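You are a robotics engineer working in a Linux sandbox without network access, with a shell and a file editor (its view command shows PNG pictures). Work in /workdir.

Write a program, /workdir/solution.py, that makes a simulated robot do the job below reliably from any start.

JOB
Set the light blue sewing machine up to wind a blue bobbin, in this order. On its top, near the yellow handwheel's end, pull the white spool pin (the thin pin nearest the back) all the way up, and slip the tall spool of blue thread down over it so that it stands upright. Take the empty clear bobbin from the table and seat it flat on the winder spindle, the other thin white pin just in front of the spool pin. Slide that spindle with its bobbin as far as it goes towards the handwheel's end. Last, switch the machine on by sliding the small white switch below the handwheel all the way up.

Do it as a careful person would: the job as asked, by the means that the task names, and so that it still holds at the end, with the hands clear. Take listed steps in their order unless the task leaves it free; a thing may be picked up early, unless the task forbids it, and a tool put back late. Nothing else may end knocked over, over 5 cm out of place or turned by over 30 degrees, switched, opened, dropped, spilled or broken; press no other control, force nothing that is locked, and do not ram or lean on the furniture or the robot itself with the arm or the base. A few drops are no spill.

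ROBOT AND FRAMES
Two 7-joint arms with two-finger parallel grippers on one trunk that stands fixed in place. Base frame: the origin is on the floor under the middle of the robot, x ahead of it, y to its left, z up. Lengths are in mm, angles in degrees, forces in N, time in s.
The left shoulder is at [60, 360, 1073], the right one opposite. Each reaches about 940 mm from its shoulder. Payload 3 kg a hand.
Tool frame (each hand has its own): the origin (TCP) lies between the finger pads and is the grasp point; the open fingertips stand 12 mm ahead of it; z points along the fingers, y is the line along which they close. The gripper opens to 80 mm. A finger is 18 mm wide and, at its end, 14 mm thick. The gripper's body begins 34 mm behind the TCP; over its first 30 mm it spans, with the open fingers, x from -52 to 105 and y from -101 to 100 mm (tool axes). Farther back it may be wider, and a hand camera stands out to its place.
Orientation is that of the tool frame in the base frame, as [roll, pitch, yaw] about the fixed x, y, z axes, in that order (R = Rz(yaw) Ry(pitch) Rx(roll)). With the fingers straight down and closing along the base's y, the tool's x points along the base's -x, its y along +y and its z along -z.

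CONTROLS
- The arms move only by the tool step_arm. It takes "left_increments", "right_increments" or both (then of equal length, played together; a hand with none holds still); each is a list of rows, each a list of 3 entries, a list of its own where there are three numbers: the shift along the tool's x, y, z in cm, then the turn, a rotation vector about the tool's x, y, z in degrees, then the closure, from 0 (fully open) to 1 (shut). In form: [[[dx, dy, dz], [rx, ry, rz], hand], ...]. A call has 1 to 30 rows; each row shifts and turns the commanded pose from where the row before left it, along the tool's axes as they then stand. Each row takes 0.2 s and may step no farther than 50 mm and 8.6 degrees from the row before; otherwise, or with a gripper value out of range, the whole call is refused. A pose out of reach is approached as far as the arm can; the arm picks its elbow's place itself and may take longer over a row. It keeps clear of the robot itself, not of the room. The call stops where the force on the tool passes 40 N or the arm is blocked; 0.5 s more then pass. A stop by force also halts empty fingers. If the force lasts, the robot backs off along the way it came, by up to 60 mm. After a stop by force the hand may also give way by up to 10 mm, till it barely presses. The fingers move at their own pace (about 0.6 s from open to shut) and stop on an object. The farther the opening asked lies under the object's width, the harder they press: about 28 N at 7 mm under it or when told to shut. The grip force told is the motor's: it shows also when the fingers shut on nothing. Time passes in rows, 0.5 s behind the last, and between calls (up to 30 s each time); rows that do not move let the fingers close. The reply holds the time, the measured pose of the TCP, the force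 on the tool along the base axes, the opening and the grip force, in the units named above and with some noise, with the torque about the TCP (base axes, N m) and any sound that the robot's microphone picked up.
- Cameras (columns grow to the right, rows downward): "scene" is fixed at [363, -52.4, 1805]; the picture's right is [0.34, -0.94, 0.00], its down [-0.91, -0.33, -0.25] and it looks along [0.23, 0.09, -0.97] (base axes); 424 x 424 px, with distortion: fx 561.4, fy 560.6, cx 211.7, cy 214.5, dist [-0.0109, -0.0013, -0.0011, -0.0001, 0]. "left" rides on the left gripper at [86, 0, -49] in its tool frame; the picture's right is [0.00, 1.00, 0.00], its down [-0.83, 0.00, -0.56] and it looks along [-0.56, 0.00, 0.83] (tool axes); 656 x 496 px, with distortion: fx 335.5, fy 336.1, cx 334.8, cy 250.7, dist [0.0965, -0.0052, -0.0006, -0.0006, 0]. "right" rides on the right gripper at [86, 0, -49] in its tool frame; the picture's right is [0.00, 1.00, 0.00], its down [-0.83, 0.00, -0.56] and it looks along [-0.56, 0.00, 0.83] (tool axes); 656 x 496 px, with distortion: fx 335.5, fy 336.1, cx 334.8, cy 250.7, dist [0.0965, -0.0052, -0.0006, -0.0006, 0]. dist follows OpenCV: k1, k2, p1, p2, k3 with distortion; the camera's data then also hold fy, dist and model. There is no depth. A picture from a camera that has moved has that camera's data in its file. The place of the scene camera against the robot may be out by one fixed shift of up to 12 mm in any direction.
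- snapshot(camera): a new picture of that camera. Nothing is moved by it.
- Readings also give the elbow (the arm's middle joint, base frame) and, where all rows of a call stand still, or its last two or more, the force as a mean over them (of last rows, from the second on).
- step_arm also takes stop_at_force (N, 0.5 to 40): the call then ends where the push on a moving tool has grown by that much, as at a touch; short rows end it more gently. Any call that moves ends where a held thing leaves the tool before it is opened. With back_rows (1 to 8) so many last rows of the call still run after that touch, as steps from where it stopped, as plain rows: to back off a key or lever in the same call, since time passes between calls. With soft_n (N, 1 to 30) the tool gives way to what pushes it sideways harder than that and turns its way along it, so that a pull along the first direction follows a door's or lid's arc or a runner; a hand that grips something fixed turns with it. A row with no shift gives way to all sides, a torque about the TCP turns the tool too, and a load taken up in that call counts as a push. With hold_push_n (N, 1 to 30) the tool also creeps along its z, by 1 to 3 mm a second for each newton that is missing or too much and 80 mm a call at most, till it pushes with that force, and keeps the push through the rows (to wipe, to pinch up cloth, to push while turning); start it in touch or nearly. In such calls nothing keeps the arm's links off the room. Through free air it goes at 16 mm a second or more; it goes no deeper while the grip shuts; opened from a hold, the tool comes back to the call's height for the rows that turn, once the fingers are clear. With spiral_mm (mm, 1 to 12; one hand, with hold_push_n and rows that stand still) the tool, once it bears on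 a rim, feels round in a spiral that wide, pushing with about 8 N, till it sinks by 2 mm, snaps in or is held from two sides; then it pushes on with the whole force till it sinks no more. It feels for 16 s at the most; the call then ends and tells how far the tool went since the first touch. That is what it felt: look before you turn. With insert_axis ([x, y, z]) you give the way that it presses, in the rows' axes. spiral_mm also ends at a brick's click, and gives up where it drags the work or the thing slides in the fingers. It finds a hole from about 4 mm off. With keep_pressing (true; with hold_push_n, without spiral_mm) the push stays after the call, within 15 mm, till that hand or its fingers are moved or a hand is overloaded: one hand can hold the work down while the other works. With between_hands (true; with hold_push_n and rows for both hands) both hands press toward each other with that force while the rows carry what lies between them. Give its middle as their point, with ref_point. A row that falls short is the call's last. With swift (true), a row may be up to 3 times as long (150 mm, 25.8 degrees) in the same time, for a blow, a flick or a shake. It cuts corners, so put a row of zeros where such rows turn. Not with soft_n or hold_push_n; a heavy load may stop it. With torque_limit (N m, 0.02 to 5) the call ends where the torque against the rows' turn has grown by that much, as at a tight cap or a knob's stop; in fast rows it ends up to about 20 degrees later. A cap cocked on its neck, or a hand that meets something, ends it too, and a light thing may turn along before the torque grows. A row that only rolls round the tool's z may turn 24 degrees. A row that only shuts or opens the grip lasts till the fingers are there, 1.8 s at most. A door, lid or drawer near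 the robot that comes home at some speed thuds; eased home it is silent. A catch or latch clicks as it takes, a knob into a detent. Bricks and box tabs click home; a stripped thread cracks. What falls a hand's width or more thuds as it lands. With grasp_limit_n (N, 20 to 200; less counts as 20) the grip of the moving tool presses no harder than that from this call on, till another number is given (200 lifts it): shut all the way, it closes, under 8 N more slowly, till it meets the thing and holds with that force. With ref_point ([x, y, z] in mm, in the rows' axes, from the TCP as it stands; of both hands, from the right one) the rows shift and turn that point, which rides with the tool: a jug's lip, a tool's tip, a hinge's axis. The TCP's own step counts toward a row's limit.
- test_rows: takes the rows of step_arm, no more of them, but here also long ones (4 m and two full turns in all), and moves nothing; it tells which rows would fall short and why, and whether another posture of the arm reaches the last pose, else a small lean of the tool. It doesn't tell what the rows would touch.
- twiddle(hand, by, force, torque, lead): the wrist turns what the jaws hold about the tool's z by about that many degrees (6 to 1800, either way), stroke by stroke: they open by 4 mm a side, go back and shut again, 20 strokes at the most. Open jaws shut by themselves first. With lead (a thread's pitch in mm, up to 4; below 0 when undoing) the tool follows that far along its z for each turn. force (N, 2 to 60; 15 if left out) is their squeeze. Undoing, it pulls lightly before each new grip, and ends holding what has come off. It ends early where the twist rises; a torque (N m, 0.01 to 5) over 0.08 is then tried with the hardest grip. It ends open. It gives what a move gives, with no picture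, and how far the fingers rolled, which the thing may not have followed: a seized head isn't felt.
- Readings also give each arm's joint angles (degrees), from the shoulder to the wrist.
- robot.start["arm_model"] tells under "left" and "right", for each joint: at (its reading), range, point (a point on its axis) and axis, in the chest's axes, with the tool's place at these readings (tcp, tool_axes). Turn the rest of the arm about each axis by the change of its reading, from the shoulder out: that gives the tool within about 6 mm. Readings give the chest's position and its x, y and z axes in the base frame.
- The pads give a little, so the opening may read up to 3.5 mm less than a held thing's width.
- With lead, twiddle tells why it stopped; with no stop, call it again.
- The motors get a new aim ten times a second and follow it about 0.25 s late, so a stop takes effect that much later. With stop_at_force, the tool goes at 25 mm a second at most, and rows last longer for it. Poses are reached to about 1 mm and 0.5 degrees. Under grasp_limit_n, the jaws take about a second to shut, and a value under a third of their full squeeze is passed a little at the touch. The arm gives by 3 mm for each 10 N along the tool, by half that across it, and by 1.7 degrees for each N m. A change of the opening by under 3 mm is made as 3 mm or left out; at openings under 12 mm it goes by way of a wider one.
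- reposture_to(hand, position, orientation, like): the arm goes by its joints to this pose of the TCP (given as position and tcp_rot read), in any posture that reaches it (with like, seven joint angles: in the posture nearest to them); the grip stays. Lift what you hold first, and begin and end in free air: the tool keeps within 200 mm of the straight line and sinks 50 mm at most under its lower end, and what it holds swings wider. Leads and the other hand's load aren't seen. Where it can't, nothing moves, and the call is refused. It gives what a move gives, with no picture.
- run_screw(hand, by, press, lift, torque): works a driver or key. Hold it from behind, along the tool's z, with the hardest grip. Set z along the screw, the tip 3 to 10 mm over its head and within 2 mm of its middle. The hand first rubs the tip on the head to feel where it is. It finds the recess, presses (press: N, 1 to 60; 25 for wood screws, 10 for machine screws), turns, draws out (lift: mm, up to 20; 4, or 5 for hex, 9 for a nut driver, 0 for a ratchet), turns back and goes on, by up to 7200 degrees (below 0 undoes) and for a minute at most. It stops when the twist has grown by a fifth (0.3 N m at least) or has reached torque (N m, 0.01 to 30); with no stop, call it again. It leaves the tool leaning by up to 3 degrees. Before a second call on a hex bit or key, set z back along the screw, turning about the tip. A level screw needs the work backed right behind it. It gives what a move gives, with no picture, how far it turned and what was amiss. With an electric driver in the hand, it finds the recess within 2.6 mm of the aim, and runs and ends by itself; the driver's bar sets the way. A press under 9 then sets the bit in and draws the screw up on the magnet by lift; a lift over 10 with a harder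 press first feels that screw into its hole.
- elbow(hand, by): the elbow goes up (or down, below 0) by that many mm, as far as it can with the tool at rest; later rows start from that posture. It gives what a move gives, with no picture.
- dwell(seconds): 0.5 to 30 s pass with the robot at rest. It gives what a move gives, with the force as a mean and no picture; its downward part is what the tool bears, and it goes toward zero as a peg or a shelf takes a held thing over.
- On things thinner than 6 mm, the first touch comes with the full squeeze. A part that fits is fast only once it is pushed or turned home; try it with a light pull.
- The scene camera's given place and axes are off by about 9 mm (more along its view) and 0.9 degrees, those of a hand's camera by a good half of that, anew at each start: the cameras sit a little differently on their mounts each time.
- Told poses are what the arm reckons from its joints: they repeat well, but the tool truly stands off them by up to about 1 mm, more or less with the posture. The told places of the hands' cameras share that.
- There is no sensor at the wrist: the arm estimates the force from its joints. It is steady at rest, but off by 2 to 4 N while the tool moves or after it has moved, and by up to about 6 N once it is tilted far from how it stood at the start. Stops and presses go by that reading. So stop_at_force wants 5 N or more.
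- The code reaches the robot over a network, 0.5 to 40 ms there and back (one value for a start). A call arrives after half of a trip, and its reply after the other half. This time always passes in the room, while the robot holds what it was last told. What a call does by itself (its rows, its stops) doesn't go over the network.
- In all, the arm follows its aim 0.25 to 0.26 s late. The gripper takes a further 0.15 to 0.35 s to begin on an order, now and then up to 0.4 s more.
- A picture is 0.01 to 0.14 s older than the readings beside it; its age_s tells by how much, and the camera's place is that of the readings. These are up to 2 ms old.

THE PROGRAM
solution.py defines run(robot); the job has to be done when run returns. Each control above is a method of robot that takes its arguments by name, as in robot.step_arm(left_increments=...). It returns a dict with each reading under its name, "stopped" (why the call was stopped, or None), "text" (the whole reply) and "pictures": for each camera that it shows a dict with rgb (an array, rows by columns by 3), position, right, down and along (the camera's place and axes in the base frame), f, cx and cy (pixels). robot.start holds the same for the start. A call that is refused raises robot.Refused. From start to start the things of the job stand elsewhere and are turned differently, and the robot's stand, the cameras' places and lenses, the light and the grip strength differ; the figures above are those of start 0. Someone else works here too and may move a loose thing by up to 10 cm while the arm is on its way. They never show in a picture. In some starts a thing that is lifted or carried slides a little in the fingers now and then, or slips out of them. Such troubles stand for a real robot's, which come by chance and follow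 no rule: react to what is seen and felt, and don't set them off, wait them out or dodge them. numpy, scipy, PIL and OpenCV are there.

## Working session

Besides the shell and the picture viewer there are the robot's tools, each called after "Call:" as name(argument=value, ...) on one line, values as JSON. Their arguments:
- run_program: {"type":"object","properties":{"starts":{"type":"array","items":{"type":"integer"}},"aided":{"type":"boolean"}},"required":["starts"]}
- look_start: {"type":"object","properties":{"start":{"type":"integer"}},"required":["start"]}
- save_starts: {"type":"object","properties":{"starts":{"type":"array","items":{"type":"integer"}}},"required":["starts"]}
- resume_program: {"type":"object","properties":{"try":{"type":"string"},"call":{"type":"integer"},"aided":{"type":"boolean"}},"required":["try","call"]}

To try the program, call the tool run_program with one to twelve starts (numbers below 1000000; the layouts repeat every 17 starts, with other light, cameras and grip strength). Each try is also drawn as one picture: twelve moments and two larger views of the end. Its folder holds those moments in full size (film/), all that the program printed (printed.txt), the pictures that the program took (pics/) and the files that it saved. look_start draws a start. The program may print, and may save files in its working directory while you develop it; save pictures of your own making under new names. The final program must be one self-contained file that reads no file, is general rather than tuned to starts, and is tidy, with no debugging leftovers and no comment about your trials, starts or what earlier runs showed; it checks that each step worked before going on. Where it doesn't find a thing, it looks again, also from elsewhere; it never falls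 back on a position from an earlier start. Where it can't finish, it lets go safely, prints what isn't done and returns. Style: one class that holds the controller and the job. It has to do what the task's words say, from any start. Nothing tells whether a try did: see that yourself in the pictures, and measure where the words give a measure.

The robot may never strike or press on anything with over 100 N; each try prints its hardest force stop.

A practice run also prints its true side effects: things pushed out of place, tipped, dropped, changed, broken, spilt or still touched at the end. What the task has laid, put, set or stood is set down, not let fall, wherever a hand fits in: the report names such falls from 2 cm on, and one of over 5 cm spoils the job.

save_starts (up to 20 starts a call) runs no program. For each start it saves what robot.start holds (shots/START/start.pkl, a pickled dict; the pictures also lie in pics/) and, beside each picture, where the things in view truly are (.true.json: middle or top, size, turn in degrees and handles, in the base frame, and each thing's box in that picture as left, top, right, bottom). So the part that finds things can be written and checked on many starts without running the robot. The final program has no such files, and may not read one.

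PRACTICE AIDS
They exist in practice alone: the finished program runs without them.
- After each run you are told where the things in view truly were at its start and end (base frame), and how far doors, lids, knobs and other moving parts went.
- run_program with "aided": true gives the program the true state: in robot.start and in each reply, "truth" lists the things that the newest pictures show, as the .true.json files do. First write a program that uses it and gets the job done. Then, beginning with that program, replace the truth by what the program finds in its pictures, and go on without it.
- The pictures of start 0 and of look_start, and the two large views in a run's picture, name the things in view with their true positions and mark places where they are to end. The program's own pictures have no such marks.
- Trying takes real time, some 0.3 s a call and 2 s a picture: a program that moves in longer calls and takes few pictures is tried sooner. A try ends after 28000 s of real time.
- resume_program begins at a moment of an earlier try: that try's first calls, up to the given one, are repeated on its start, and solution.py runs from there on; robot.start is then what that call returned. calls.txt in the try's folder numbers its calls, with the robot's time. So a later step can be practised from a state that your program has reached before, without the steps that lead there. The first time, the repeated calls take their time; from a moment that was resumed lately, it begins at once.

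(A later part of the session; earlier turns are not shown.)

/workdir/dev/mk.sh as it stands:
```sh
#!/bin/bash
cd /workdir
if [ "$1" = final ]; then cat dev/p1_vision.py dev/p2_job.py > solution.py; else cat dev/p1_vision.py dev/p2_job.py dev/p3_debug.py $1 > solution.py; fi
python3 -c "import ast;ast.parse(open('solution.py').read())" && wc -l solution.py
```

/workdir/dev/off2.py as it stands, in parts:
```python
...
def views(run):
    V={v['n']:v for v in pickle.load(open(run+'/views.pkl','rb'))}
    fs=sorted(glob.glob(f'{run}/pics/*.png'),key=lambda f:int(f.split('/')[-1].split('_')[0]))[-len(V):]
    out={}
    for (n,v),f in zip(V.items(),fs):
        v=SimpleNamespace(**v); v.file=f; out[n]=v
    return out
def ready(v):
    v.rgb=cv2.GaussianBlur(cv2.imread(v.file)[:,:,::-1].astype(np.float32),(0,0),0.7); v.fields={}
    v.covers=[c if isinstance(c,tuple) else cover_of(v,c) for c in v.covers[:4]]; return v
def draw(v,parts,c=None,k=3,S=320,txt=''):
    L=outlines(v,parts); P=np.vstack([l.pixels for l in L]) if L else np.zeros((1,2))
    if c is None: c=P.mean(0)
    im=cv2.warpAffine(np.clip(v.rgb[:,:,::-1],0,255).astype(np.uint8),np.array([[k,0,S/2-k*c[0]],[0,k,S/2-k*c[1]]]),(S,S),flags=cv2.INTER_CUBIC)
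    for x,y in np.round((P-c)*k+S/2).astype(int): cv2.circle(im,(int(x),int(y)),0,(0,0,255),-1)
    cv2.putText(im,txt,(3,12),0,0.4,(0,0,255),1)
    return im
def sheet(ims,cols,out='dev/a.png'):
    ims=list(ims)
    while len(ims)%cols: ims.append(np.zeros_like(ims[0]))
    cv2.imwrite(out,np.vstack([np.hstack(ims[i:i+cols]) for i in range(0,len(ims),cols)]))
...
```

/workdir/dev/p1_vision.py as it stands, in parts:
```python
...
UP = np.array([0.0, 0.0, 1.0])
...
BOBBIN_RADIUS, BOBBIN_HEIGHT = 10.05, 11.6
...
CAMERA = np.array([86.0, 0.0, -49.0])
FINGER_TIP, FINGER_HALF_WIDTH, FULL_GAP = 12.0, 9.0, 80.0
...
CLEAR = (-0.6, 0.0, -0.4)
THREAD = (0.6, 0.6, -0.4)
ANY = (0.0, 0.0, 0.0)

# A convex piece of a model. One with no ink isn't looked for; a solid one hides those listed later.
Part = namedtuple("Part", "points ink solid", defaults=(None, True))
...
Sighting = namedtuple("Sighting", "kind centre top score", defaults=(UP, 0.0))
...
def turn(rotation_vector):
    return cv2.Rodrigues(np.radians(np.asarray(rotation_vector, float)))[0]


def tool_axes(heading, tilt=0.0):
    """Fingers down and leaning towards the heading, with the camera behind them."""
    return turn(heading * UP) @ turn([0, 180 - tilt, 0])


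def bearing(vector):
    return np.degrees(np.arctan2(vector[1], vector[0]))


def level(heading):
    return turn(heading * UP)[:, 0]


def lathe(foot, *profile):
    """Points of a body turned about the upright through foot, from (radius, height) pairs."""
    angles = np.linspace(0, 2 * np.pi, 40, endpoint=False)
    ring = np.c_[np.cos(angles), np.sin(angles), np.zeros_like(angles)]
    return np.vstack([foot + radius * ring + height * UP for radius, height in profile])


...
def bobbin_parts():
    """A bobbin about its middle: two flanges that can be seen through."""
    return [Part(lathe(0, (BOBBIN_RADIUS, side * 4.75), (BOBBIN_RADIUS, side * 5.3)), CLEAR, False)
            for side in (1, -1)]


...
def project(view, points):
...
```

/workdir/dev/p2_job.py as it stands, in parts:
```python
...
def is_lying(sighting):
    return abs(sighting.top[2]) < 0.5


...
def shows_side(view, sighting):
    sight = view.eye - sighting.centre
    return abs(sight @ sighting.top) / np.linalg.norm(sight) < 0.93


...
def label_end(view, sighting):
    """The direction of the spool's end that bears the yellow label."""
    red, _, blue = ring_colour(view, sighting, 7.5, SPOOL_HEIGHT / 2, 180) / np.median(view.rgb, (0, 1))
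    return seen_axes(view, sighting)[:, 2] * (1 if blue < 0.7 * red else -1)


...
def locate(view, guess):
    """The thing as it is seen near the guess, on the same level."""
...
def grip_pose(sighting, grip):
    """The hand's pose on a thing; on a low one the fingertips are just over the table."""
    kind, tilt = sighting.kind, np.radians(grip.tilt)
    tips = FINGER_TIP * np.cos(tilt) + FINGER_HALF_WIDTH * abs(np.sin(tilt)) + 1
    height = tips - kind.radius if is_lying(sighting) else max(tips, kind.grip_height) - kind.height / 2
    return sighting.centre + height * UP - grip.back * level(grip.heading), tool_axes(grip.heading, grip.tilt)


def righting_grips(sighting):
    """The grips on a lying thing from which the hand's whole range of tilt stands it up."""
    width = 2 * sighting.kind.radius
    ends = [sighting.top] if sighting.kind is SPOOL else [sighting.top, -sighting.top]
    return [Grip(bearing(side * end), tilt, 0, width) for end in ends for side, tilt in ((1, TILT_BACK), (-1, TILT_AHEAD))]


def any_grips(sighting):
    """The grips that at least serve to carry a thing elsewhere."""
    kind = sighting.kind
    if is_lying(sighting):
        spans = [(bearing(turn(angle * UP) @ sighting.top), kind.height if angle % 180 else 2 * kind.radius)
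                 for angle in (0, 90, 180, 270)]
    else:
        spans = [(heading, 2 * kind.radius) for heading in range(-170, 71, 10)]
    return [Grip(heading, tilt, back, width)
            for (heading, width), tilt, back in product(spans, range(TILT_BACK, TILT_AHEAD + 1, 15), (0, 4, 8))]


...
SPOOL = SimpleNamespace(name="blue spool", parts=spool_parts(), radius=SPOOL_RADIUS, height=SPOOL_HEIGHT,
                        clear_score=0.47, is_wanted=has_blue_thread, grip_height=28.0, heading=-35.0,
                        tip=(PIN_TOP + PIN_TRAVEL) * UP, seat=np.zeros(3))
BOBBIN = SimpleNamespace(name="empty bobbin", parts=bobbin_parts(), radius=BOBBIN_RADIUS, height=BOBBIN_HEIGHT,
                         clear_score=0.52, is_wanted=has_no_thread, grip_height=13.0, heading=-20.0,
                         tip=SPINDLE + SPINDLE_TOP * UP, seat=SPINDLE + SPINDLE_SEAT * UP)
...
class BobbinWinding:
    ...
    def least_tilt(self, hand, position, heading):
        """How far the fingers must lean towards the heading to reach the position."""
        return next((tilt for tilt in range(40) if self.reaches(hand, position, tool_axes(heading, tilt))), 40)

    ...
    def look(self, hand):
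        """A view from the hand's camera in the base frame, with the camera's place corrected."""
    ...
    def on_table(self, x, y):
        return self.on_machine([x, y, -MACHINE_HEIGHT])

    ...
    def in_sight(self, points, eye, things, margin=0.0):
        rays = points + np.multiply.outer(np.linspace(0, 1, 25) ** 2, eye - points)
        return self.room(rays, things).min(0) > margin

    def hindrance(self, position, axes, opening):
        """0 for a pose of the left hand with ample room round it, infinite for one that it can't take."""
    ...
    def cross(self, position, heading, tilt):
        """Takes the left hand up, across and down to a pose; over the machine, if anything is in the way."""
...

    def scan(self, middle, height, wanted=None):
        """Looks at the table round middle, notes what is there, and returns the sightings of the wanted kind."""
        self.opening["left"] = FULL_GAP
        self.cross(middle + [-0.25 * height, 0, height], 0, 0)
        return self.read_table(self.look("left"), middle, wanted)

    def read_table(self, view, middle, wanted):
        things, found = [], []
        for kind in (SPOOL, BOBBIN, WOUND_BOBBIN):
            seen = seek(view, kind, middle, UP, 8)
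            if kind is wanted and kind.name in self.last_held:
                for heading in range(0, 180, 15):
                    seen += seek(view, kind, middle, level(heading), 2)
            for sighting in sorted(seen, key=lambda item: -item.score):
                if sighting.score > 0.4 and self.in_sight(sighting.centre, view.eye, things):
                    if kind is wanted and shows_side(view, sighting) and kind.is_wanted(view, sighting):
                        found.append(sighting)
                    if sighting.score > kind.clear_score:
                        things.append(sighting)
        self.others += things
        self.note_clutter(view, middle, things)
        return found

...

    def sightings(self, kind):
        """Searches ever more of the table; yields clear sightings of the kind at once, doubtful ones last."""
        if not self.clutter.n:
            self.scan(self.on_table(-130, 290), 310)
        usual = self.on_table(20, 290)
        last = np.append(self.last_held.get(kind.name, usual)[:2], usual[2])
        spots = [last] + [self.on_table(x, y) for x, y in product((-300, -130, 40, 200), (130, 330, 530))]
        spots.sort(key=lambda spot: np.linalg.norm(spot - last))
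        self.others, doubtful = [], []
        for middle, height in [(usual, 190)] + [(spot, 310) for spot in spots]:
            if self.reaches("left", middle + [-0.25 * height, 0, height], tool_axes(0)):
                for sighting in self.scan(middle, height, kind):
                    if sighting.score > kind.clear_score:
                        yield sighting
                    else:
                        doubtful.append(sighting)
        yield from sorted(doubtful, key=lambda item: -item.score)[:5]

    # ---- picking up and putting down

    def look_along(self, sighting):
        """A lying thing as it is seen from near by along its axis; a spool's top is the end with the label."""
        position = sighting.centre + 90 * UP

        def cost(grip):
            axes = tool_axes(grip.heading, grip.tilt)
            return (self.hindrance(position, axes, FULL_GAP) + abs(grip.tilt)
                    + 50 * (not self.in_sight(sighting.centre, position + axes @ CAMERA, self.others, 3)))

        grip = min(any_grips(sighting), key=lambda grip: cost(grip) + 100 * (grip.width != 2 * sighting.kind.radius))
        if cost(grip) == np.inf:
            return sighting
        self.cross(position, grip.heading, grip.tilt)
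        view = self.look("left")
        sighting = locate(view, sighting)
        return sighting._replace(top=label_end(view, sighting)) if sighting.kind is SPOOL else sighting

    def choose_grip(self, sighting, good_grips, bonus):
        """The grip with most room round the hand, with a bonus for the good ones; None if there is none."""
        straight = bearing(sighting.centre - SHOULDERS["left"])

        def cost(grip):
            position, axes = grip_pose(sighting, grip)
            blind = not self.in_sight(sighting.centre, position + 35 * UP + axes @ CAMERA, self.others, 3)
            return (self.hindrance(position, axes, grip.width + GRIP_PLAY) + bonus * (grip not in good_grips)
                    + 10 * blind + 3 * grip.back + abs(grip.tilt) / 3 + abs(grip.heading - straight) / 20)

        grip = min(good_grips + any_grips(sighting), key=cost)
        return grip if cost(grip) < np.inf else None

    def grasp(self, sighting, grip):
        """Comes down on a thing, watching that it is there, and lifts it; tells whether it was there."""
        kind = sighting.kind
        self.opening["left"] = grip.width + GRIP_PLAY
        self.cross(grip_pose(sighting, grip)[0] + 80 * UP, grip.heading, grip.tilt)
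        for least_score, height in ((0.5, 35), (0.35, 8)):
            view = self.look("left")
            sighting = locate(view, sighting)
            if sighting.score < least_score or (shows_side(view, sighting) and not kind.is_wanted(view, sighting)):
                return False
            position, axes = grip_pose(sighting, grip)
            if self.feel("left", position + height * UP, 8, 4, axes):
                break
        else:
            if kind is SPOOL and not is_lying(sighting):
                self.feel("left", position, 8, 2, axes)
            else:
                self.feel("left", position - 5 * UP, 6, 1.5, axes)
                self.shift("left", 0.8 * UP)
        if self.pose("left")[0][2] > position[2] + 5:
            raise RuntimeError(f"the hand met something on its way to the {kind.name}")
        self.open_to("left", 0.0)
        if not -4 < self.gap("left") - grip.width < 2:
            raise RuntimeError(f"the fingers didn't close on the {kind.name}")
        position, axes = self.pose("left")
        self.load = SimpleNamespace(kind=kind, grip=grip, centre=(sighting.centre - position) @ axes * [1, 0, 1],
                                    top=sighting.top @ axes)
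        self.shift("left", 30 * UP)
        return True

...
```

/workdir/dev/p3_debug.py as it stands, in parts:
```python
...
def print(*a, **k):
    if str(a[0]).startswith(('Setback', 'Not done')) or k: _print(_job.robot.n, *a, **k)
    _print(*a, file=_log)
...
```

Call:
run_program(starts=[0,6])

```text
start 0: the program ran to its end; ended at 52 s after 42 calls; force stops 0; side effects: spool pin was not taken as far as it goes; power switch was not taken as far as it goes; picture: runs/014_start0/film.png
truly, at the start (base frame, mm): spool pin middle [650.0, -117.0, 978.0], slid to -0.0 (shut 0.0, open 32.0); thread spool middle [645.0, 151.0, 772.0], turned 108.0 degrees; spool pin seat top [650.0, -117.0, 986.0], turned -180.0 degrees; empty bobbin middle [745.0, 207.0, 756.0], turned 53.0 degrees; winder spindle seat top [630.0, -94.0, 990.0], turned -180.0 degrees; power switch middle [587.0, -59.0, 853.0], slid to -0.0 (shut 0.0, open 10.0); winder spindle middle [630.0, -94.0, 995.0], turned to -0.0 degrees (shut 0.0, open 360.0); handwheel middle [580.0, -87.0, 940.0], turned to -0.0 degrees (shut 0.0, open 360.0); stitch dial middle [726.0, -30.0, 947.0], turned to 40.0 degrees (shut 0.0, open 280.0); sewing machine middle [727.0, -87.0, 875.0], turned -180.0 degrees; power plug middle [580.0, -107.0, 802.0], turned -90.0 degrees; pedal plug middle [582.0, -65.0, 809.0], turned -90.0 degrees; reverse lever middle [645.0, -37.0, 851.0], slid to -0.0 (shut 0.0, open 12.0); tension dial middle [783.0, -46.0, 954.0], turned to 80.0 degrees (shut 0.0, open 160.0); presser foot lever middle [799.0, -159.0, 885.0], turned to -0.0 degrees (shut 0.0, open 55.0); thread spool middle [575.0, 190.0, 772.0], turned 180.0 degrees
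truly, at the end (base frame, mm): spool pin middle [650.0, -117.0, 978.0], slid to -0.0 (shut 0.0, open 32.0); thread spool middle [645.0, 151.0, 772.0], turned 108.0 degrees; spool pin seat top [650.0, -117.0, 986.0], turned -180.0 degrees; empty bobbin middle [695.0, 173.0, 756.0], turned 62.0 degrees; winder spindle seat top [630.0, -94.0, 990.0], turned -180.0 degrees; power switch middle [587.0, -59.0, 853.0], slid to -0.0 (shut 0.0, open 10.0); wound bobbin middle [770.0, 140.0, 756.0], turned -180.0 degrees; thread spool middle [700.0, 125.0, 772.0], turned -180.0 degrees; wound bobbin middle [765.0, 80.0, 756.0], turned -180.0 degrees; dotted cotton patch middle [698.0, 336.0, 751.0], its own corners [[761.0, 424.0, 751.0], [633.0, 418.0, 751.0], [638.0, 251.0, 751.0], [765.0, 258.0, 752.0]], 100% lying open; thread spool middle [575.0, 190.0, 772.0], turned 180.0 degrees; denim patch middle [527.0, 347.0, 751.0], its own corners [[599.0, 418.0, 751.0], [482.0, 433.0, 753.0], [458.0, 277.0, 751.0], [575.0, 263.0, 751.0]], 100% lying open; reverse lever middle [645.0, -37.0, 851.0], slid to -0.0 (shut 0.0, open 12.0); bobbin cover middle [797.0, -59.0, 816.0], slid to 0.0 (shut 0.0, open 34.0); pedal tread middle [509.0, 67.0, 772.0], turned to -0.0 degrees (shut 0.0, open 7.0); foot pedal middle [506.0, 63.0, 761.0], turned 147.0 degrees
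truly, parts that move: spool pin slides from 0 (shut) to 32 (open) mm: -0 at the start, -0 to -0 on the way, -0 at the end; power switch slides from 0 (shut) to 10 (open) mm: -0 at the start, -0 to -0 on the way, -0 at the end; winder spindle turns from 0 (shut) to 360 (open) degrees: -0 at the start, -0 to -0 on the way, -0 at the end; handwheel turns from 0 (shut) to 360 (open) degrees: -0 at the start, -0 to -0 on the way, -0 at the end; stitch dial turns from 0 (shut) to 280 (open) degrees: 40 at the start, 40 to 40 on the way, 40 at the end; reverse lever slides from 0 (shut) to 12 (open) mm: -0 at the start, -0 to -0 on the way, -0 at the end; tension dial turns from 0 (shut) to 160 (open) degrees: 80 at the start, 80 to 80 on the way, 80 at the end; presser foot lever turns from 0 (shut) to 55 (open) degrees: -0 at the start, -0 to -0 on the way, -0 at the end
Traceback (most recent call last):
  File "solution.py", line 1304, in run
    globals().get('_main', BobbinWinding.run)(_job)
    ~~~~~~~~~~~~~~~~~~~~~~~~~~~~~~~~~~~~~~~~~^^^^^^
  File "solution.py", line 1317, in _main
    j.grasp(s, g); j.put_down(-45)
                   ~~~~~~~~~~^^^^^
  File "solution.py", line 1249, in g
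    try: r = f(self, *a, **k)
             ~^^^^^^^^^^^^^^^
  File "solution.py", line 893, in put_down
    load, kind = self.load, self.load.kind
                            ^^^^^^^^^^^^^^
AttributeError: 'NoneType' object has no attribute 'kind'

start 6: the program ran to its end; ended at 148 s after 90 calls; force stops 0; side effects: spool pin was not taken as far as it goes; power switch was not taken as far as it goes; picture: runs/014_start6/film.png
truly, at the start (base frame, mm): spool pin middle [650.0, -117.0, 978.0], slid to -0.0 (shut 0.0, open 32.0); thread spool middle [635.0, 150.0, 772.0], turned 180.0 degrees; spool pin seat top [650.0, -117.0, 986.0], turned 180.0 degrees; empty bobbin middle [742.0, 214.0, 756.0], turned 108.0 degrees; winder spindle seat top [630.0, -94.0, 990.0], turned 180.0 degrees; power switch middle [587.0, -59.0, 853.0], slid to -0.0 (shut 0.0, open 10.0); winder spindle middle [630.0, -94.0, 995.0], turned to -0.0 degrees (shut 0.0, open 360.0); handwheel middle [580.0, -87.0, 940.0], turned to -0.0 degrees (shut 0.0, open 360.0); sewing machine middle [727.0, -87.0, 875.0], turned 180.0 degrees; stitch dial middle [726.0, -31.0, 947.0], turned to 40.0 degrees (shut 0.0, open 280.0); presser foot lever middle [799.0, -159.0, 885.0], turned to -0.0 degrees (shut 0.0, open 55.0); power plug middle [580.0, -107.0, 802.0], turned -90.0 degrees; tension dial middle [783.0, -46.0, 954.0], turned to 80.0 degrees (shut 0.0, open 160.0); pedal plug middle [582.0, -65.0, 809.0], turned -90.0 degrees; reverse lever middle [644.0, -37.0, 851.0], slid to -0.0 (shut 0.0, open 12.0)
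truly, at the end (base frame, mm): spool pin middle [650.0, -117.0, 978.0], slid to -0.0 (shut 0.0, open 32.0); thread spool middle [635.0, 150.0, 772.0], turned 180.0 degrees; spool pin seat top [650.0, -117.0, 986.0], turned 180.0 degrees; empty bobbin middle [740.0, 228.0, 760.0], turned -169.0 degrees; winder spindle seat top [630.0, -94.0, 990.0], turned 180.0 degrees; power switch middle [587.0, -59.0, 853.0], slid to -0.0 (shut 0.0, open 10.0); wound bobbin middle [770.0, 140.0, 756.0], turned 180.0 degrees; thread spool middle [700.0, 125.0, 772.0], turned 180.0 degrees; dotted cotton patch middle [698.0, 336.0, 751.0], its own corners [[761.0, 424.0, 751.0], [633.0, 418.0, 751.0], [638.0, 251.0, 751.0], [765.0, 257.0, 752.0]], 100% lying open; wound bobbin middle [765.0, 80.0, 756.0], turned 180.0 degrees; thread spool middle [575.0, 190.0, 772.0], turned 180.0 degrees; denim patch middle [527.0, 346.0, 751.0], its own corners [[599.0, 418.0, 751.0], [482.0, 432.0, 753.0], [458.0, 277.0, 751.0], [575.0, 262.0, 751.0]], 100% lying open; stitch dial middle [726.0, -31.0, 947.0], turned to 40.0 degrees (shut 0.0, open 280.0); pedal tread middle [509.0, 67.0, 772.0], turned to -0.0 degrees (shut 0.0, open 7.0); foot pedal middle [506.0, 63.0, 761.0], turned 147.0 degrees; button middle [700.0, 510.0, 752.0], turned -20.0 degrees
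truly, parts that move: spool pin slides from 0 (shut) to 32 (open) mm: -0 at the start, -0 to -0 on the way, -0 at the end; power switch slides from 0 (shut) to 10 (open) mm: -0 at the start, -0 to -0 on the way, -0 at the end; winder spindle turns from 0 (shut) to 360 (open) degrees: -0 at the start, -0 to -0 on the way, -0 at the end; handwheel turns from 0 (shut) to 360 (open) degrees: -0 at the start, -0 to -0 on the way, -0 at the end; stitch dial turns from 0 (shut) to 280 (open) degrees: 40 at the start, 40 to 40 on the way, 40 at the end; presser foot lever turns from 0 (shut) to 55 (open) degrees: -0 at the start, -0 to -0 on the way, -0 at the end; tension dial turns from 0 (shut) to 160 (open) degrees: 80 at the start, 80 to 80 on the way, 80 at the end; reverse lever slides from 0 (shut) to 12 (open) mm: -0 at the start, -0 to -0 on the way, -0 at the end
```

```bash
cd /workdir && grep -E "read_table|PUT|choose" runs/014_start6/debug.txt | sed -E 's/others .*clutter/clutter/; s/ +/ /g' | cut -c1-260; cat > dev/t6.py <<'EOF'
exec(open('dev/off2.py').read())
V=views('runs/014_start6'); ims=[]
c=np.array([740,228,760.]); top=level(-169+90)
for n in list(V)[-10:]:
    v=ready(V[n]); best=max((locate(v,Sighting(BOBBIN,c,level(h))) for h in range(0,180,15)),key=lambda s:s.score)
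    d=np.linalg.norm(v.eye-c)
    ims.append(draw(v,[],project(v,c),k=d/55,S=280,txt='%d d%.0f h%.0f %.2f'%(n,d,bearing(best.top),best.score)))
    print(n,best.centre,bearing(best.top),best.score, locate(v,Sighting(BOBBIN,c-4.2*UP)).score)
sheet(ims,5)
EOF
python3 dev/t6.py
```

```text
 31 34.7 read_table view31 [521.61 173.17 749.66] None -> [] clutter 1277 cpu 1.6
 35 40.4 read_table view35 [671.61 172.45 749.66] empty bobbin -> [e(740,213,755 0.54) e(762,386,755 0.41)] clutter 993 cpu 1.8
 35 40.4 choose_grip e(740,213,755 0.54) [grips] 1000 -> Grip(h-120 t30 b0 w20) 
PUT [742.2 222.4 819.4]
 59 83.6 read_table view59 [742.2 222.4 750. ] empty bobbin -> [e(738,228,760 L102 0.61) e(760,82,760 L139 0.47) e(765,141,760 L157 0.47) e(765,141,760 L155 0.45) e(766,376,760 L17 0.42) e(765,419,760 L87 0.40)] clutter 940 cpu 5.3
 63 92.4 read_table view63 [742.2 222.4 750. ] empty bobbin -> [e(765,380,760 L8 0.42) e(765,379,760 L5 0.42) e(768,306,756 0.41)] clutter 1148 cpu 4.7
 66 100.2 read_table view66 [642.2 282.4 750. ] empty bobbin -> [e(526,83,760 L61 0.71) e(529,69,760 L62 0.68) e(509,95,760 L63 0.66) e(505,85,760 L59 0.65) e(737,228,760 L101 0.50) e(736,228,760 L99 0.49) e(643,264,760 L46 0.48) e(504,118,756 0.47) e(762,307,
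 69 108.0 read_table view69 [802.2 132.4 750. ] empty bobbin -> [] clutter 1167 cpu 4.5
 73 117.4 read_table view73 [662.2 142.4 750. ] empty bobbin -> [e(530,94,760 L56 0.57) e(531,61,760 L71 0.56) e(537,68,760 L74 0.53) e(532,84,760 L75 0.49) e(570,78,760 L148 0.43) e(570,77,760 L144 0.43)] clutter 1140 cpu 5.2
 76 125.5 read_table view76 [762.2 322.4 750. ] empty bobbin -> [e(738,228,760 L100 0.68) e(765,144,760 L129 0.50) e(699,511,756 0.43)] clutter 1010 cpu 5.3
59 [738.09 227.75 760.  ] 101.94732459231751 0.5914757251739502 0.2914566993713379
63 [736.22 227.64 760.  ] 102.85243691630713 0.43502822518348694 0.11574418097734451
66 [737.17 227.82 759.99] 101.02988312142617 0.4940633773803711 0.2813676595687866
69 [736.76 237.76 760.  ] 37.098996494308324 0.27582600712776184 0.2866610586643219
73 [742.84 221.31 759.99] 129.91625503490405 0.29785168170928955 0.171685129404068
76 [737.92 228.23 760.  ] 99.62194038008845 0.6840527653694153 0.37016531825065613
80 [739.04 228.42 760.  ] 101.7356549469426 0.7419233322143555 0.25570574402809143
83 [738.97 228.39 760.03] 100.89349055986038 0.7909110188484192 0.3577025830745697
86 [738.98 228.46 760.05] 100.6919079322566 0.78411465883255 0.4541703164577484
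90 [743.21 236.6  760.  ] 94.46431788675567 0.325122594833374 0.3343421220779419
```

View /workdir/dev/a.png

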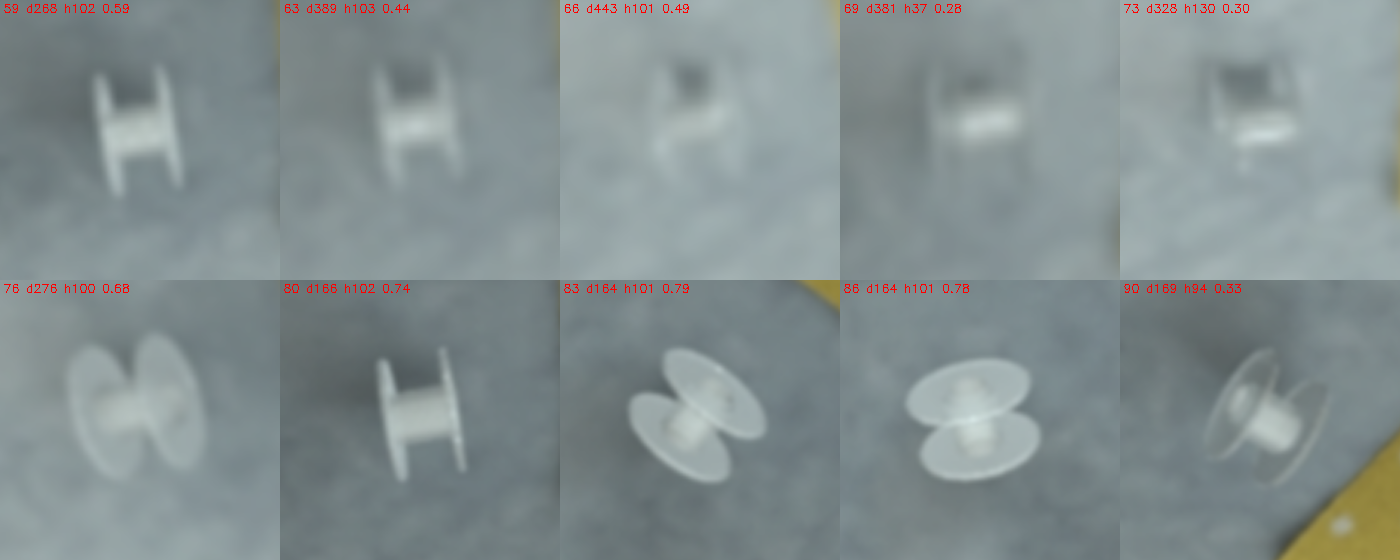

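```bash
cd /workdir && cat > dev/t7.py <<'EOF'
exec(open('dev/off2.py').read())
import json
flanges=bobbin_parts()
def model(r,ink,rep=1): return flanges+[Part(lathe(0,(r,-4.75),(r,4.75)),ink,False)]*rep
M={'none':flanges,'3.9':model(3.9,CLEAR),'3.9x2':model(3.9,CLEAR,2),'4.3':model(4.3,CLEAR),'3.5':model(3.5,CLEAR)}
V=views('runs/014_start6'); c=np.array([739,228.4,760.])
for name,parts in M.items():
    BOBBIN.parts=parts; out=[]
    for n in list(V)[-10:]:
        v=ready(V[n]); out.append(locate(v,Sighting(BOBBIN,c,level(101))).score)
    fp=[]
    for n,p,h in ((66,(526,83),61),(66,(509,95),63),(73,(530,94),56),(59,(760,82),139),(76,(765,144),129)):
        fp.append(locate(ready(V[n]),Sighting(BOBBIN,np.array([*p,760.]),level(h))).score)
    up=[]
    for run,ns,p in (('runs/014_start6',(31,35),(741,213.5)),('runs/013_start15',(49,60,63,66,199+2,274,277),(736,130.6)),('runs/013_start7',(112,140,146,152,161),(740,127))):
        W=views(run)
        for n in ns: up.append(locate(ready(W[n]),Sighting(BOBBIN,np.array([*p,755.8]))).score)
    print(name,np.array(out),'\n   fp',np.array(fp),'\n   up',np.array(up))
EOF
python3 dev/t7.py
```

```text
none [0.6  0.43 0.49 0.19 0.09 0.68 0.74 0.79 0.78 0.31] 
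   fp [0.71 0.71 0.57 0.49 0.5 ] 
   up [0.51 0.54 0.56 0.54 0.55 0.5  0.92 0.73 0.82 0.58 0.55 0.5  0.89 0.54]
3.9 [0.65 0.51 0.5  0.23 0.16 0.59 0.71 0.67 0.67 0.36] 
   fp [0.53 0.53 0.43 0.35 0.35] 
   up [0.24 0.26 0.34 0.29 0.31 0.21 0.61 0.48 0.47 0.31 0.33 0.25 0.59 0.32]
3.9x2 [0.68 0.55 0.51 0.32 0.23 0.54 0.69 0.6  0.61 0.45] 
   fp [0.44 0.43 0.24 0.26 0.25] 
   up [0.24 0.24 0.25 0.2  0.26 0.22 0.39 0.32 0.26 0.23 0.24 0.25 0.38 0.3 ]
4.3 [0.62 0.5  0.5  0.12 0.11 0.57 0.7  0.64 0.62 0.34] 
   fp [0.55 0.53 0.4  0.33 0.33] 
   up [0.23 0.25 0.28 0.29 0.3  0.2  0.58 0.48 0.47 0.29 0.31 0.23 0.57 0.29]
3.5 [0.64 0.51 0.52 0.2  0.23 0.64 0.71 0.71 0.71 0.34] 
   fp [0.54 0.54 0.45 0.36 0.37] 
   up [0.24 0.3  0.35 0.31 0.33 0.24 0.62 0.49 0.5  0.34 0.34 0.27 0.6  0.33]
```

```bash
cd /workdir && python3 - <<'EOF'
p=open('dev/t7.py').read()
a=p.index("M={"); b=p.index("V=views")
p=p[:a]+'''def sc(k,dr=0): return [Part(lathe(0, (BOBBIN_RADIUS+dr, side * 4.75), (BOBBIN_RADIUS+dr, side * 5.3)), tuple(k*x for x in CLEAR), False) for side in (1,-1)]
def sides(k): return [Part(lathe(0,(3.6,-4),(3.6,4)),tuple(k*x for x in CLEAR),False)]
M={'1':sc(1),'2':sc(2),'4':sc(4),'2+.3':sc(2,.3),'2+hub':sc(2)+sides(2),'2+.3+hub':sc(2,.3)+sides(2)}
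'''+p[b:]
open('dev/t7.py','w').write(p)
EOF
python3 dev/t7.py
```

```text
1 [0.6  0.43 0.49 0.19 0.09 0.68 0.74 0.79 0.78 0.31] 
   fp [0.71 0.71 0.57 0.49 0.5 ] 
   up [0.51 0.54 0.56 0.54 0.55 0.5  0.92 0.73 0.82 0.58 0.55 0.5  0.89 0.54]
2 [0.63 0.48 0.58 0.25 0.12 0.74 0.78 0.84 0.83 0.33] 
   fp [0.75 0.75 0.   0.56 0.56] 
   up [0.57 0.62 0.64 0.61 0.63 0.58 0.95 0.78 0.87 0.66 0.63 0.62 0.94 0.63]
4 [0.65 0.52 0.63 0.32 0.17 0.78 0.8  0.87 0.86 0.37] 
   fp [0.77 0.78 0.   0.59 0.6 ] 
   up [0.61 0.67 0.69 0.66 0.68 0.63 0.97 0.82 0.9  0.71 0.68 0.69 0.97 0.7 ]
2+.3 [0.66 0.46 0.58 0.25 0.08 0.75 0.79 0.83 0.83 0.36] 
   fp [0.74 0.76 0.53 0.56 0.5 ] 
   up [0.53 0.6  0.58 0.62 0.63 0.58 0.96 0.77 0.85 0.63 0.62 0.6  0.94 0.63]
2+hub [0.64 0.5  0.56 0.25 0.2  0.72 0.64 0.79 0.78 0.34] 
   fp [0.55 0.54 0.39 0.43 0.44] 
   up [0.3  0.39 0.42 0.38 0.37 0.28 0.65 0.53 0.58 0.43 0.39 0.39 0.63 0.44]
2+.3+hub [0.67 0.49 0.55 0.24 0.2  0.73 0.66 0.77 0.78 0.39] 
   fp [0.54 0.54 0.4  0.43 0.43] 
   up [0.32 0.38 0.38 0.4  0.4  0.35 0.65 0.5  0.6  0.4  0.39 0.37 0.64 0.44]
```

```bash
cd /workdir && python3 - <<'EOF'
p=open('dev/p2_job.py').read()
def rep(a,b):
    global p
    assert p.count(a)==1,(p.count(a),a)
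    p=p.replace(a,b)
def between(a,b,new):
    global p
    i=p.index(a); j=p.index(b,i); p=p[:i]+new+p[j:]

between("    def scan(self, middle, height, wanted=None):","    def read_table(",'''    def scan(self, middle, heading, wanted=None):
        """Looks at the table round middle, notes what is there, and returns the sightings of the wanted kind."""
        self.opening["left"] = FULL_GAP
        for height in (190, 310):
            position = middle + height * (UP - level(heading) / 4)
            if self.hindrance(position, tool_axes(heading), FULL_GAP) == 0:
                self.cross(position, heading, 0)
                return self.read_table(self.look("left"), middle, wanted)
        return []

''')
between("    def sightings(self, kind):","    # ---- picking up",'''    def sightings(self, kind):
        """Searches ever more of the table; yields clear sightings of the kind at once, doubtful ones last."""
        if not self.clutter.n:
            self.scan(self.on_table(-150, 230), 0)
        usual = self.on_table(20, 290)
        last = np.append(self.last_held.get(kind.name, usual)[:2], usual[2])
        spots = [self.on_table(x, y) for x, y in product((-300, -140, 20, 180), (40, 220, 400, 580))]
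        spots = sorted(spots + [last], key=lambda spot: np.linalg.norm(spot - last))
        self.others = []
        for heading in (0, -150):
            doubtful = []
            for middle in [usual] + spots:
                for rank, sighting in enumerate(self.scan(middle, heading, kind)):
                    if rank < 2 and sighting.score > kind.clear_score:
                        yield sighting
                    else:
                        doubtful.append(sighting)
            yield from sorted(doubtful, key=lambda item: -item.score)[:5]

''')
between("    def look_along(self, sighting):","    def choose_grip(",'''    def look_along(self, sighting):
        """A lying thing as it is seen from near by, end on, or None; a spool's top is the end with the label."""
        kind, position = sighting.kind, sighting.centre + 90 * UP
        for side, angle in product((1, -1), (0, -35, 35)):
            heading = bearing(turn(angle * UP) @ sighting.top * side)
            tilt = self.least_tilt("left", position, heading)
            axes = tool_axes(heading, tilt)
            if (self.hindrance(position, axes, FULL_GAP) < 15
                    and self.in_sight(sighting.centre, position + axes @ CAMERA, self.others, 3)):
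                self.cross(position, heading, tilt)
                view = self.look("left")
                near = locate(view, sighting)
                if near.score > SURE_SCORE and kind.is_wanted(view, near):
                    return near._replace(top=label_end(view, near)) if kind is SPOOL else near
        return None

''')
between("        for least_score, height in ((0.5, 35), (0.35, 8)):","            position, axes = grip_pose(sighting, grip)\n            if self.feel",'''        for least_score, height in ((SURE_SCORE, 35), (0.35, 8)):
            if not is_lying(sighting):
                view = self.look("left")
                sighting = locate(view, sighting)
                if sighting.score < least_score or (shows_side(view, sighting) and not kind.is_wanted(view, sighting)):
                    return False
''')
rep('''                if is_lying(sighting):
                    sighting = self.look_along(sighting)
                good_grips = righting_grips(sighting) if is_lying(sighting) else mounting
                grip = self.choose_grip(sighting, good_grips, bonus)
                if grip and sighting.score > 0.4 and self.grasp(sighting, grip):
                    break
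''','''                sighting = self.look_along(sighting) if is_lying(sighting) else sighting
                if sighting:
                    good_grips = righting_grips(sighting) if is_lying(sighting) else mounting
                    grip = self.choose_grip(sighting, good_grips, bonus)
                    if grip and self.grasp(sighting, grip):
                        break
''')
rep("clear_score=0.52, is_wanted","clear_score=0.49, is_wanted")
open('dev/p2_job.py','w').write(p)
p=open('dev/p1_vision.py').read()
rep("ANY = (0.0, 0.0, 0.0)\n","ANY = (0.0, 0.0, 0.0)\nSURE_SCORE = 0.55\n")
open('dev/p1_vision.py','w').write(p)
EOF
cat > dev/sum.sh <<'EOF'
#!/bin/bash
# one-line-per-event summary of the runs with this number
for r in /workdir/runs/$1_*; do echo "== $(basename $r)"; grep -E "Setback|Not done|EVENT.* (stopped|thud)|Traceback|Error|choose_grip|look_along|grasp .*False|put_down|read_switch  |set up" $r/debug.txt | sed -E 's/ +/ /g; s/^ ?([0-9]+) [0-9.]+ /\1 /; s/read_switch/sw/; s/choose_grip//; s/\[grips\] //; s/Grip//; s/ -> None//; s/cpu [0-9.]+//; s/stopped in row .*//;' | grep -v "sw -> 0\|sw -> -0" | cut -c1-110 | tr '\n' '|' ; echo; done
EOF
dev/mk.sh
```

```text
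1315 solution.py
```

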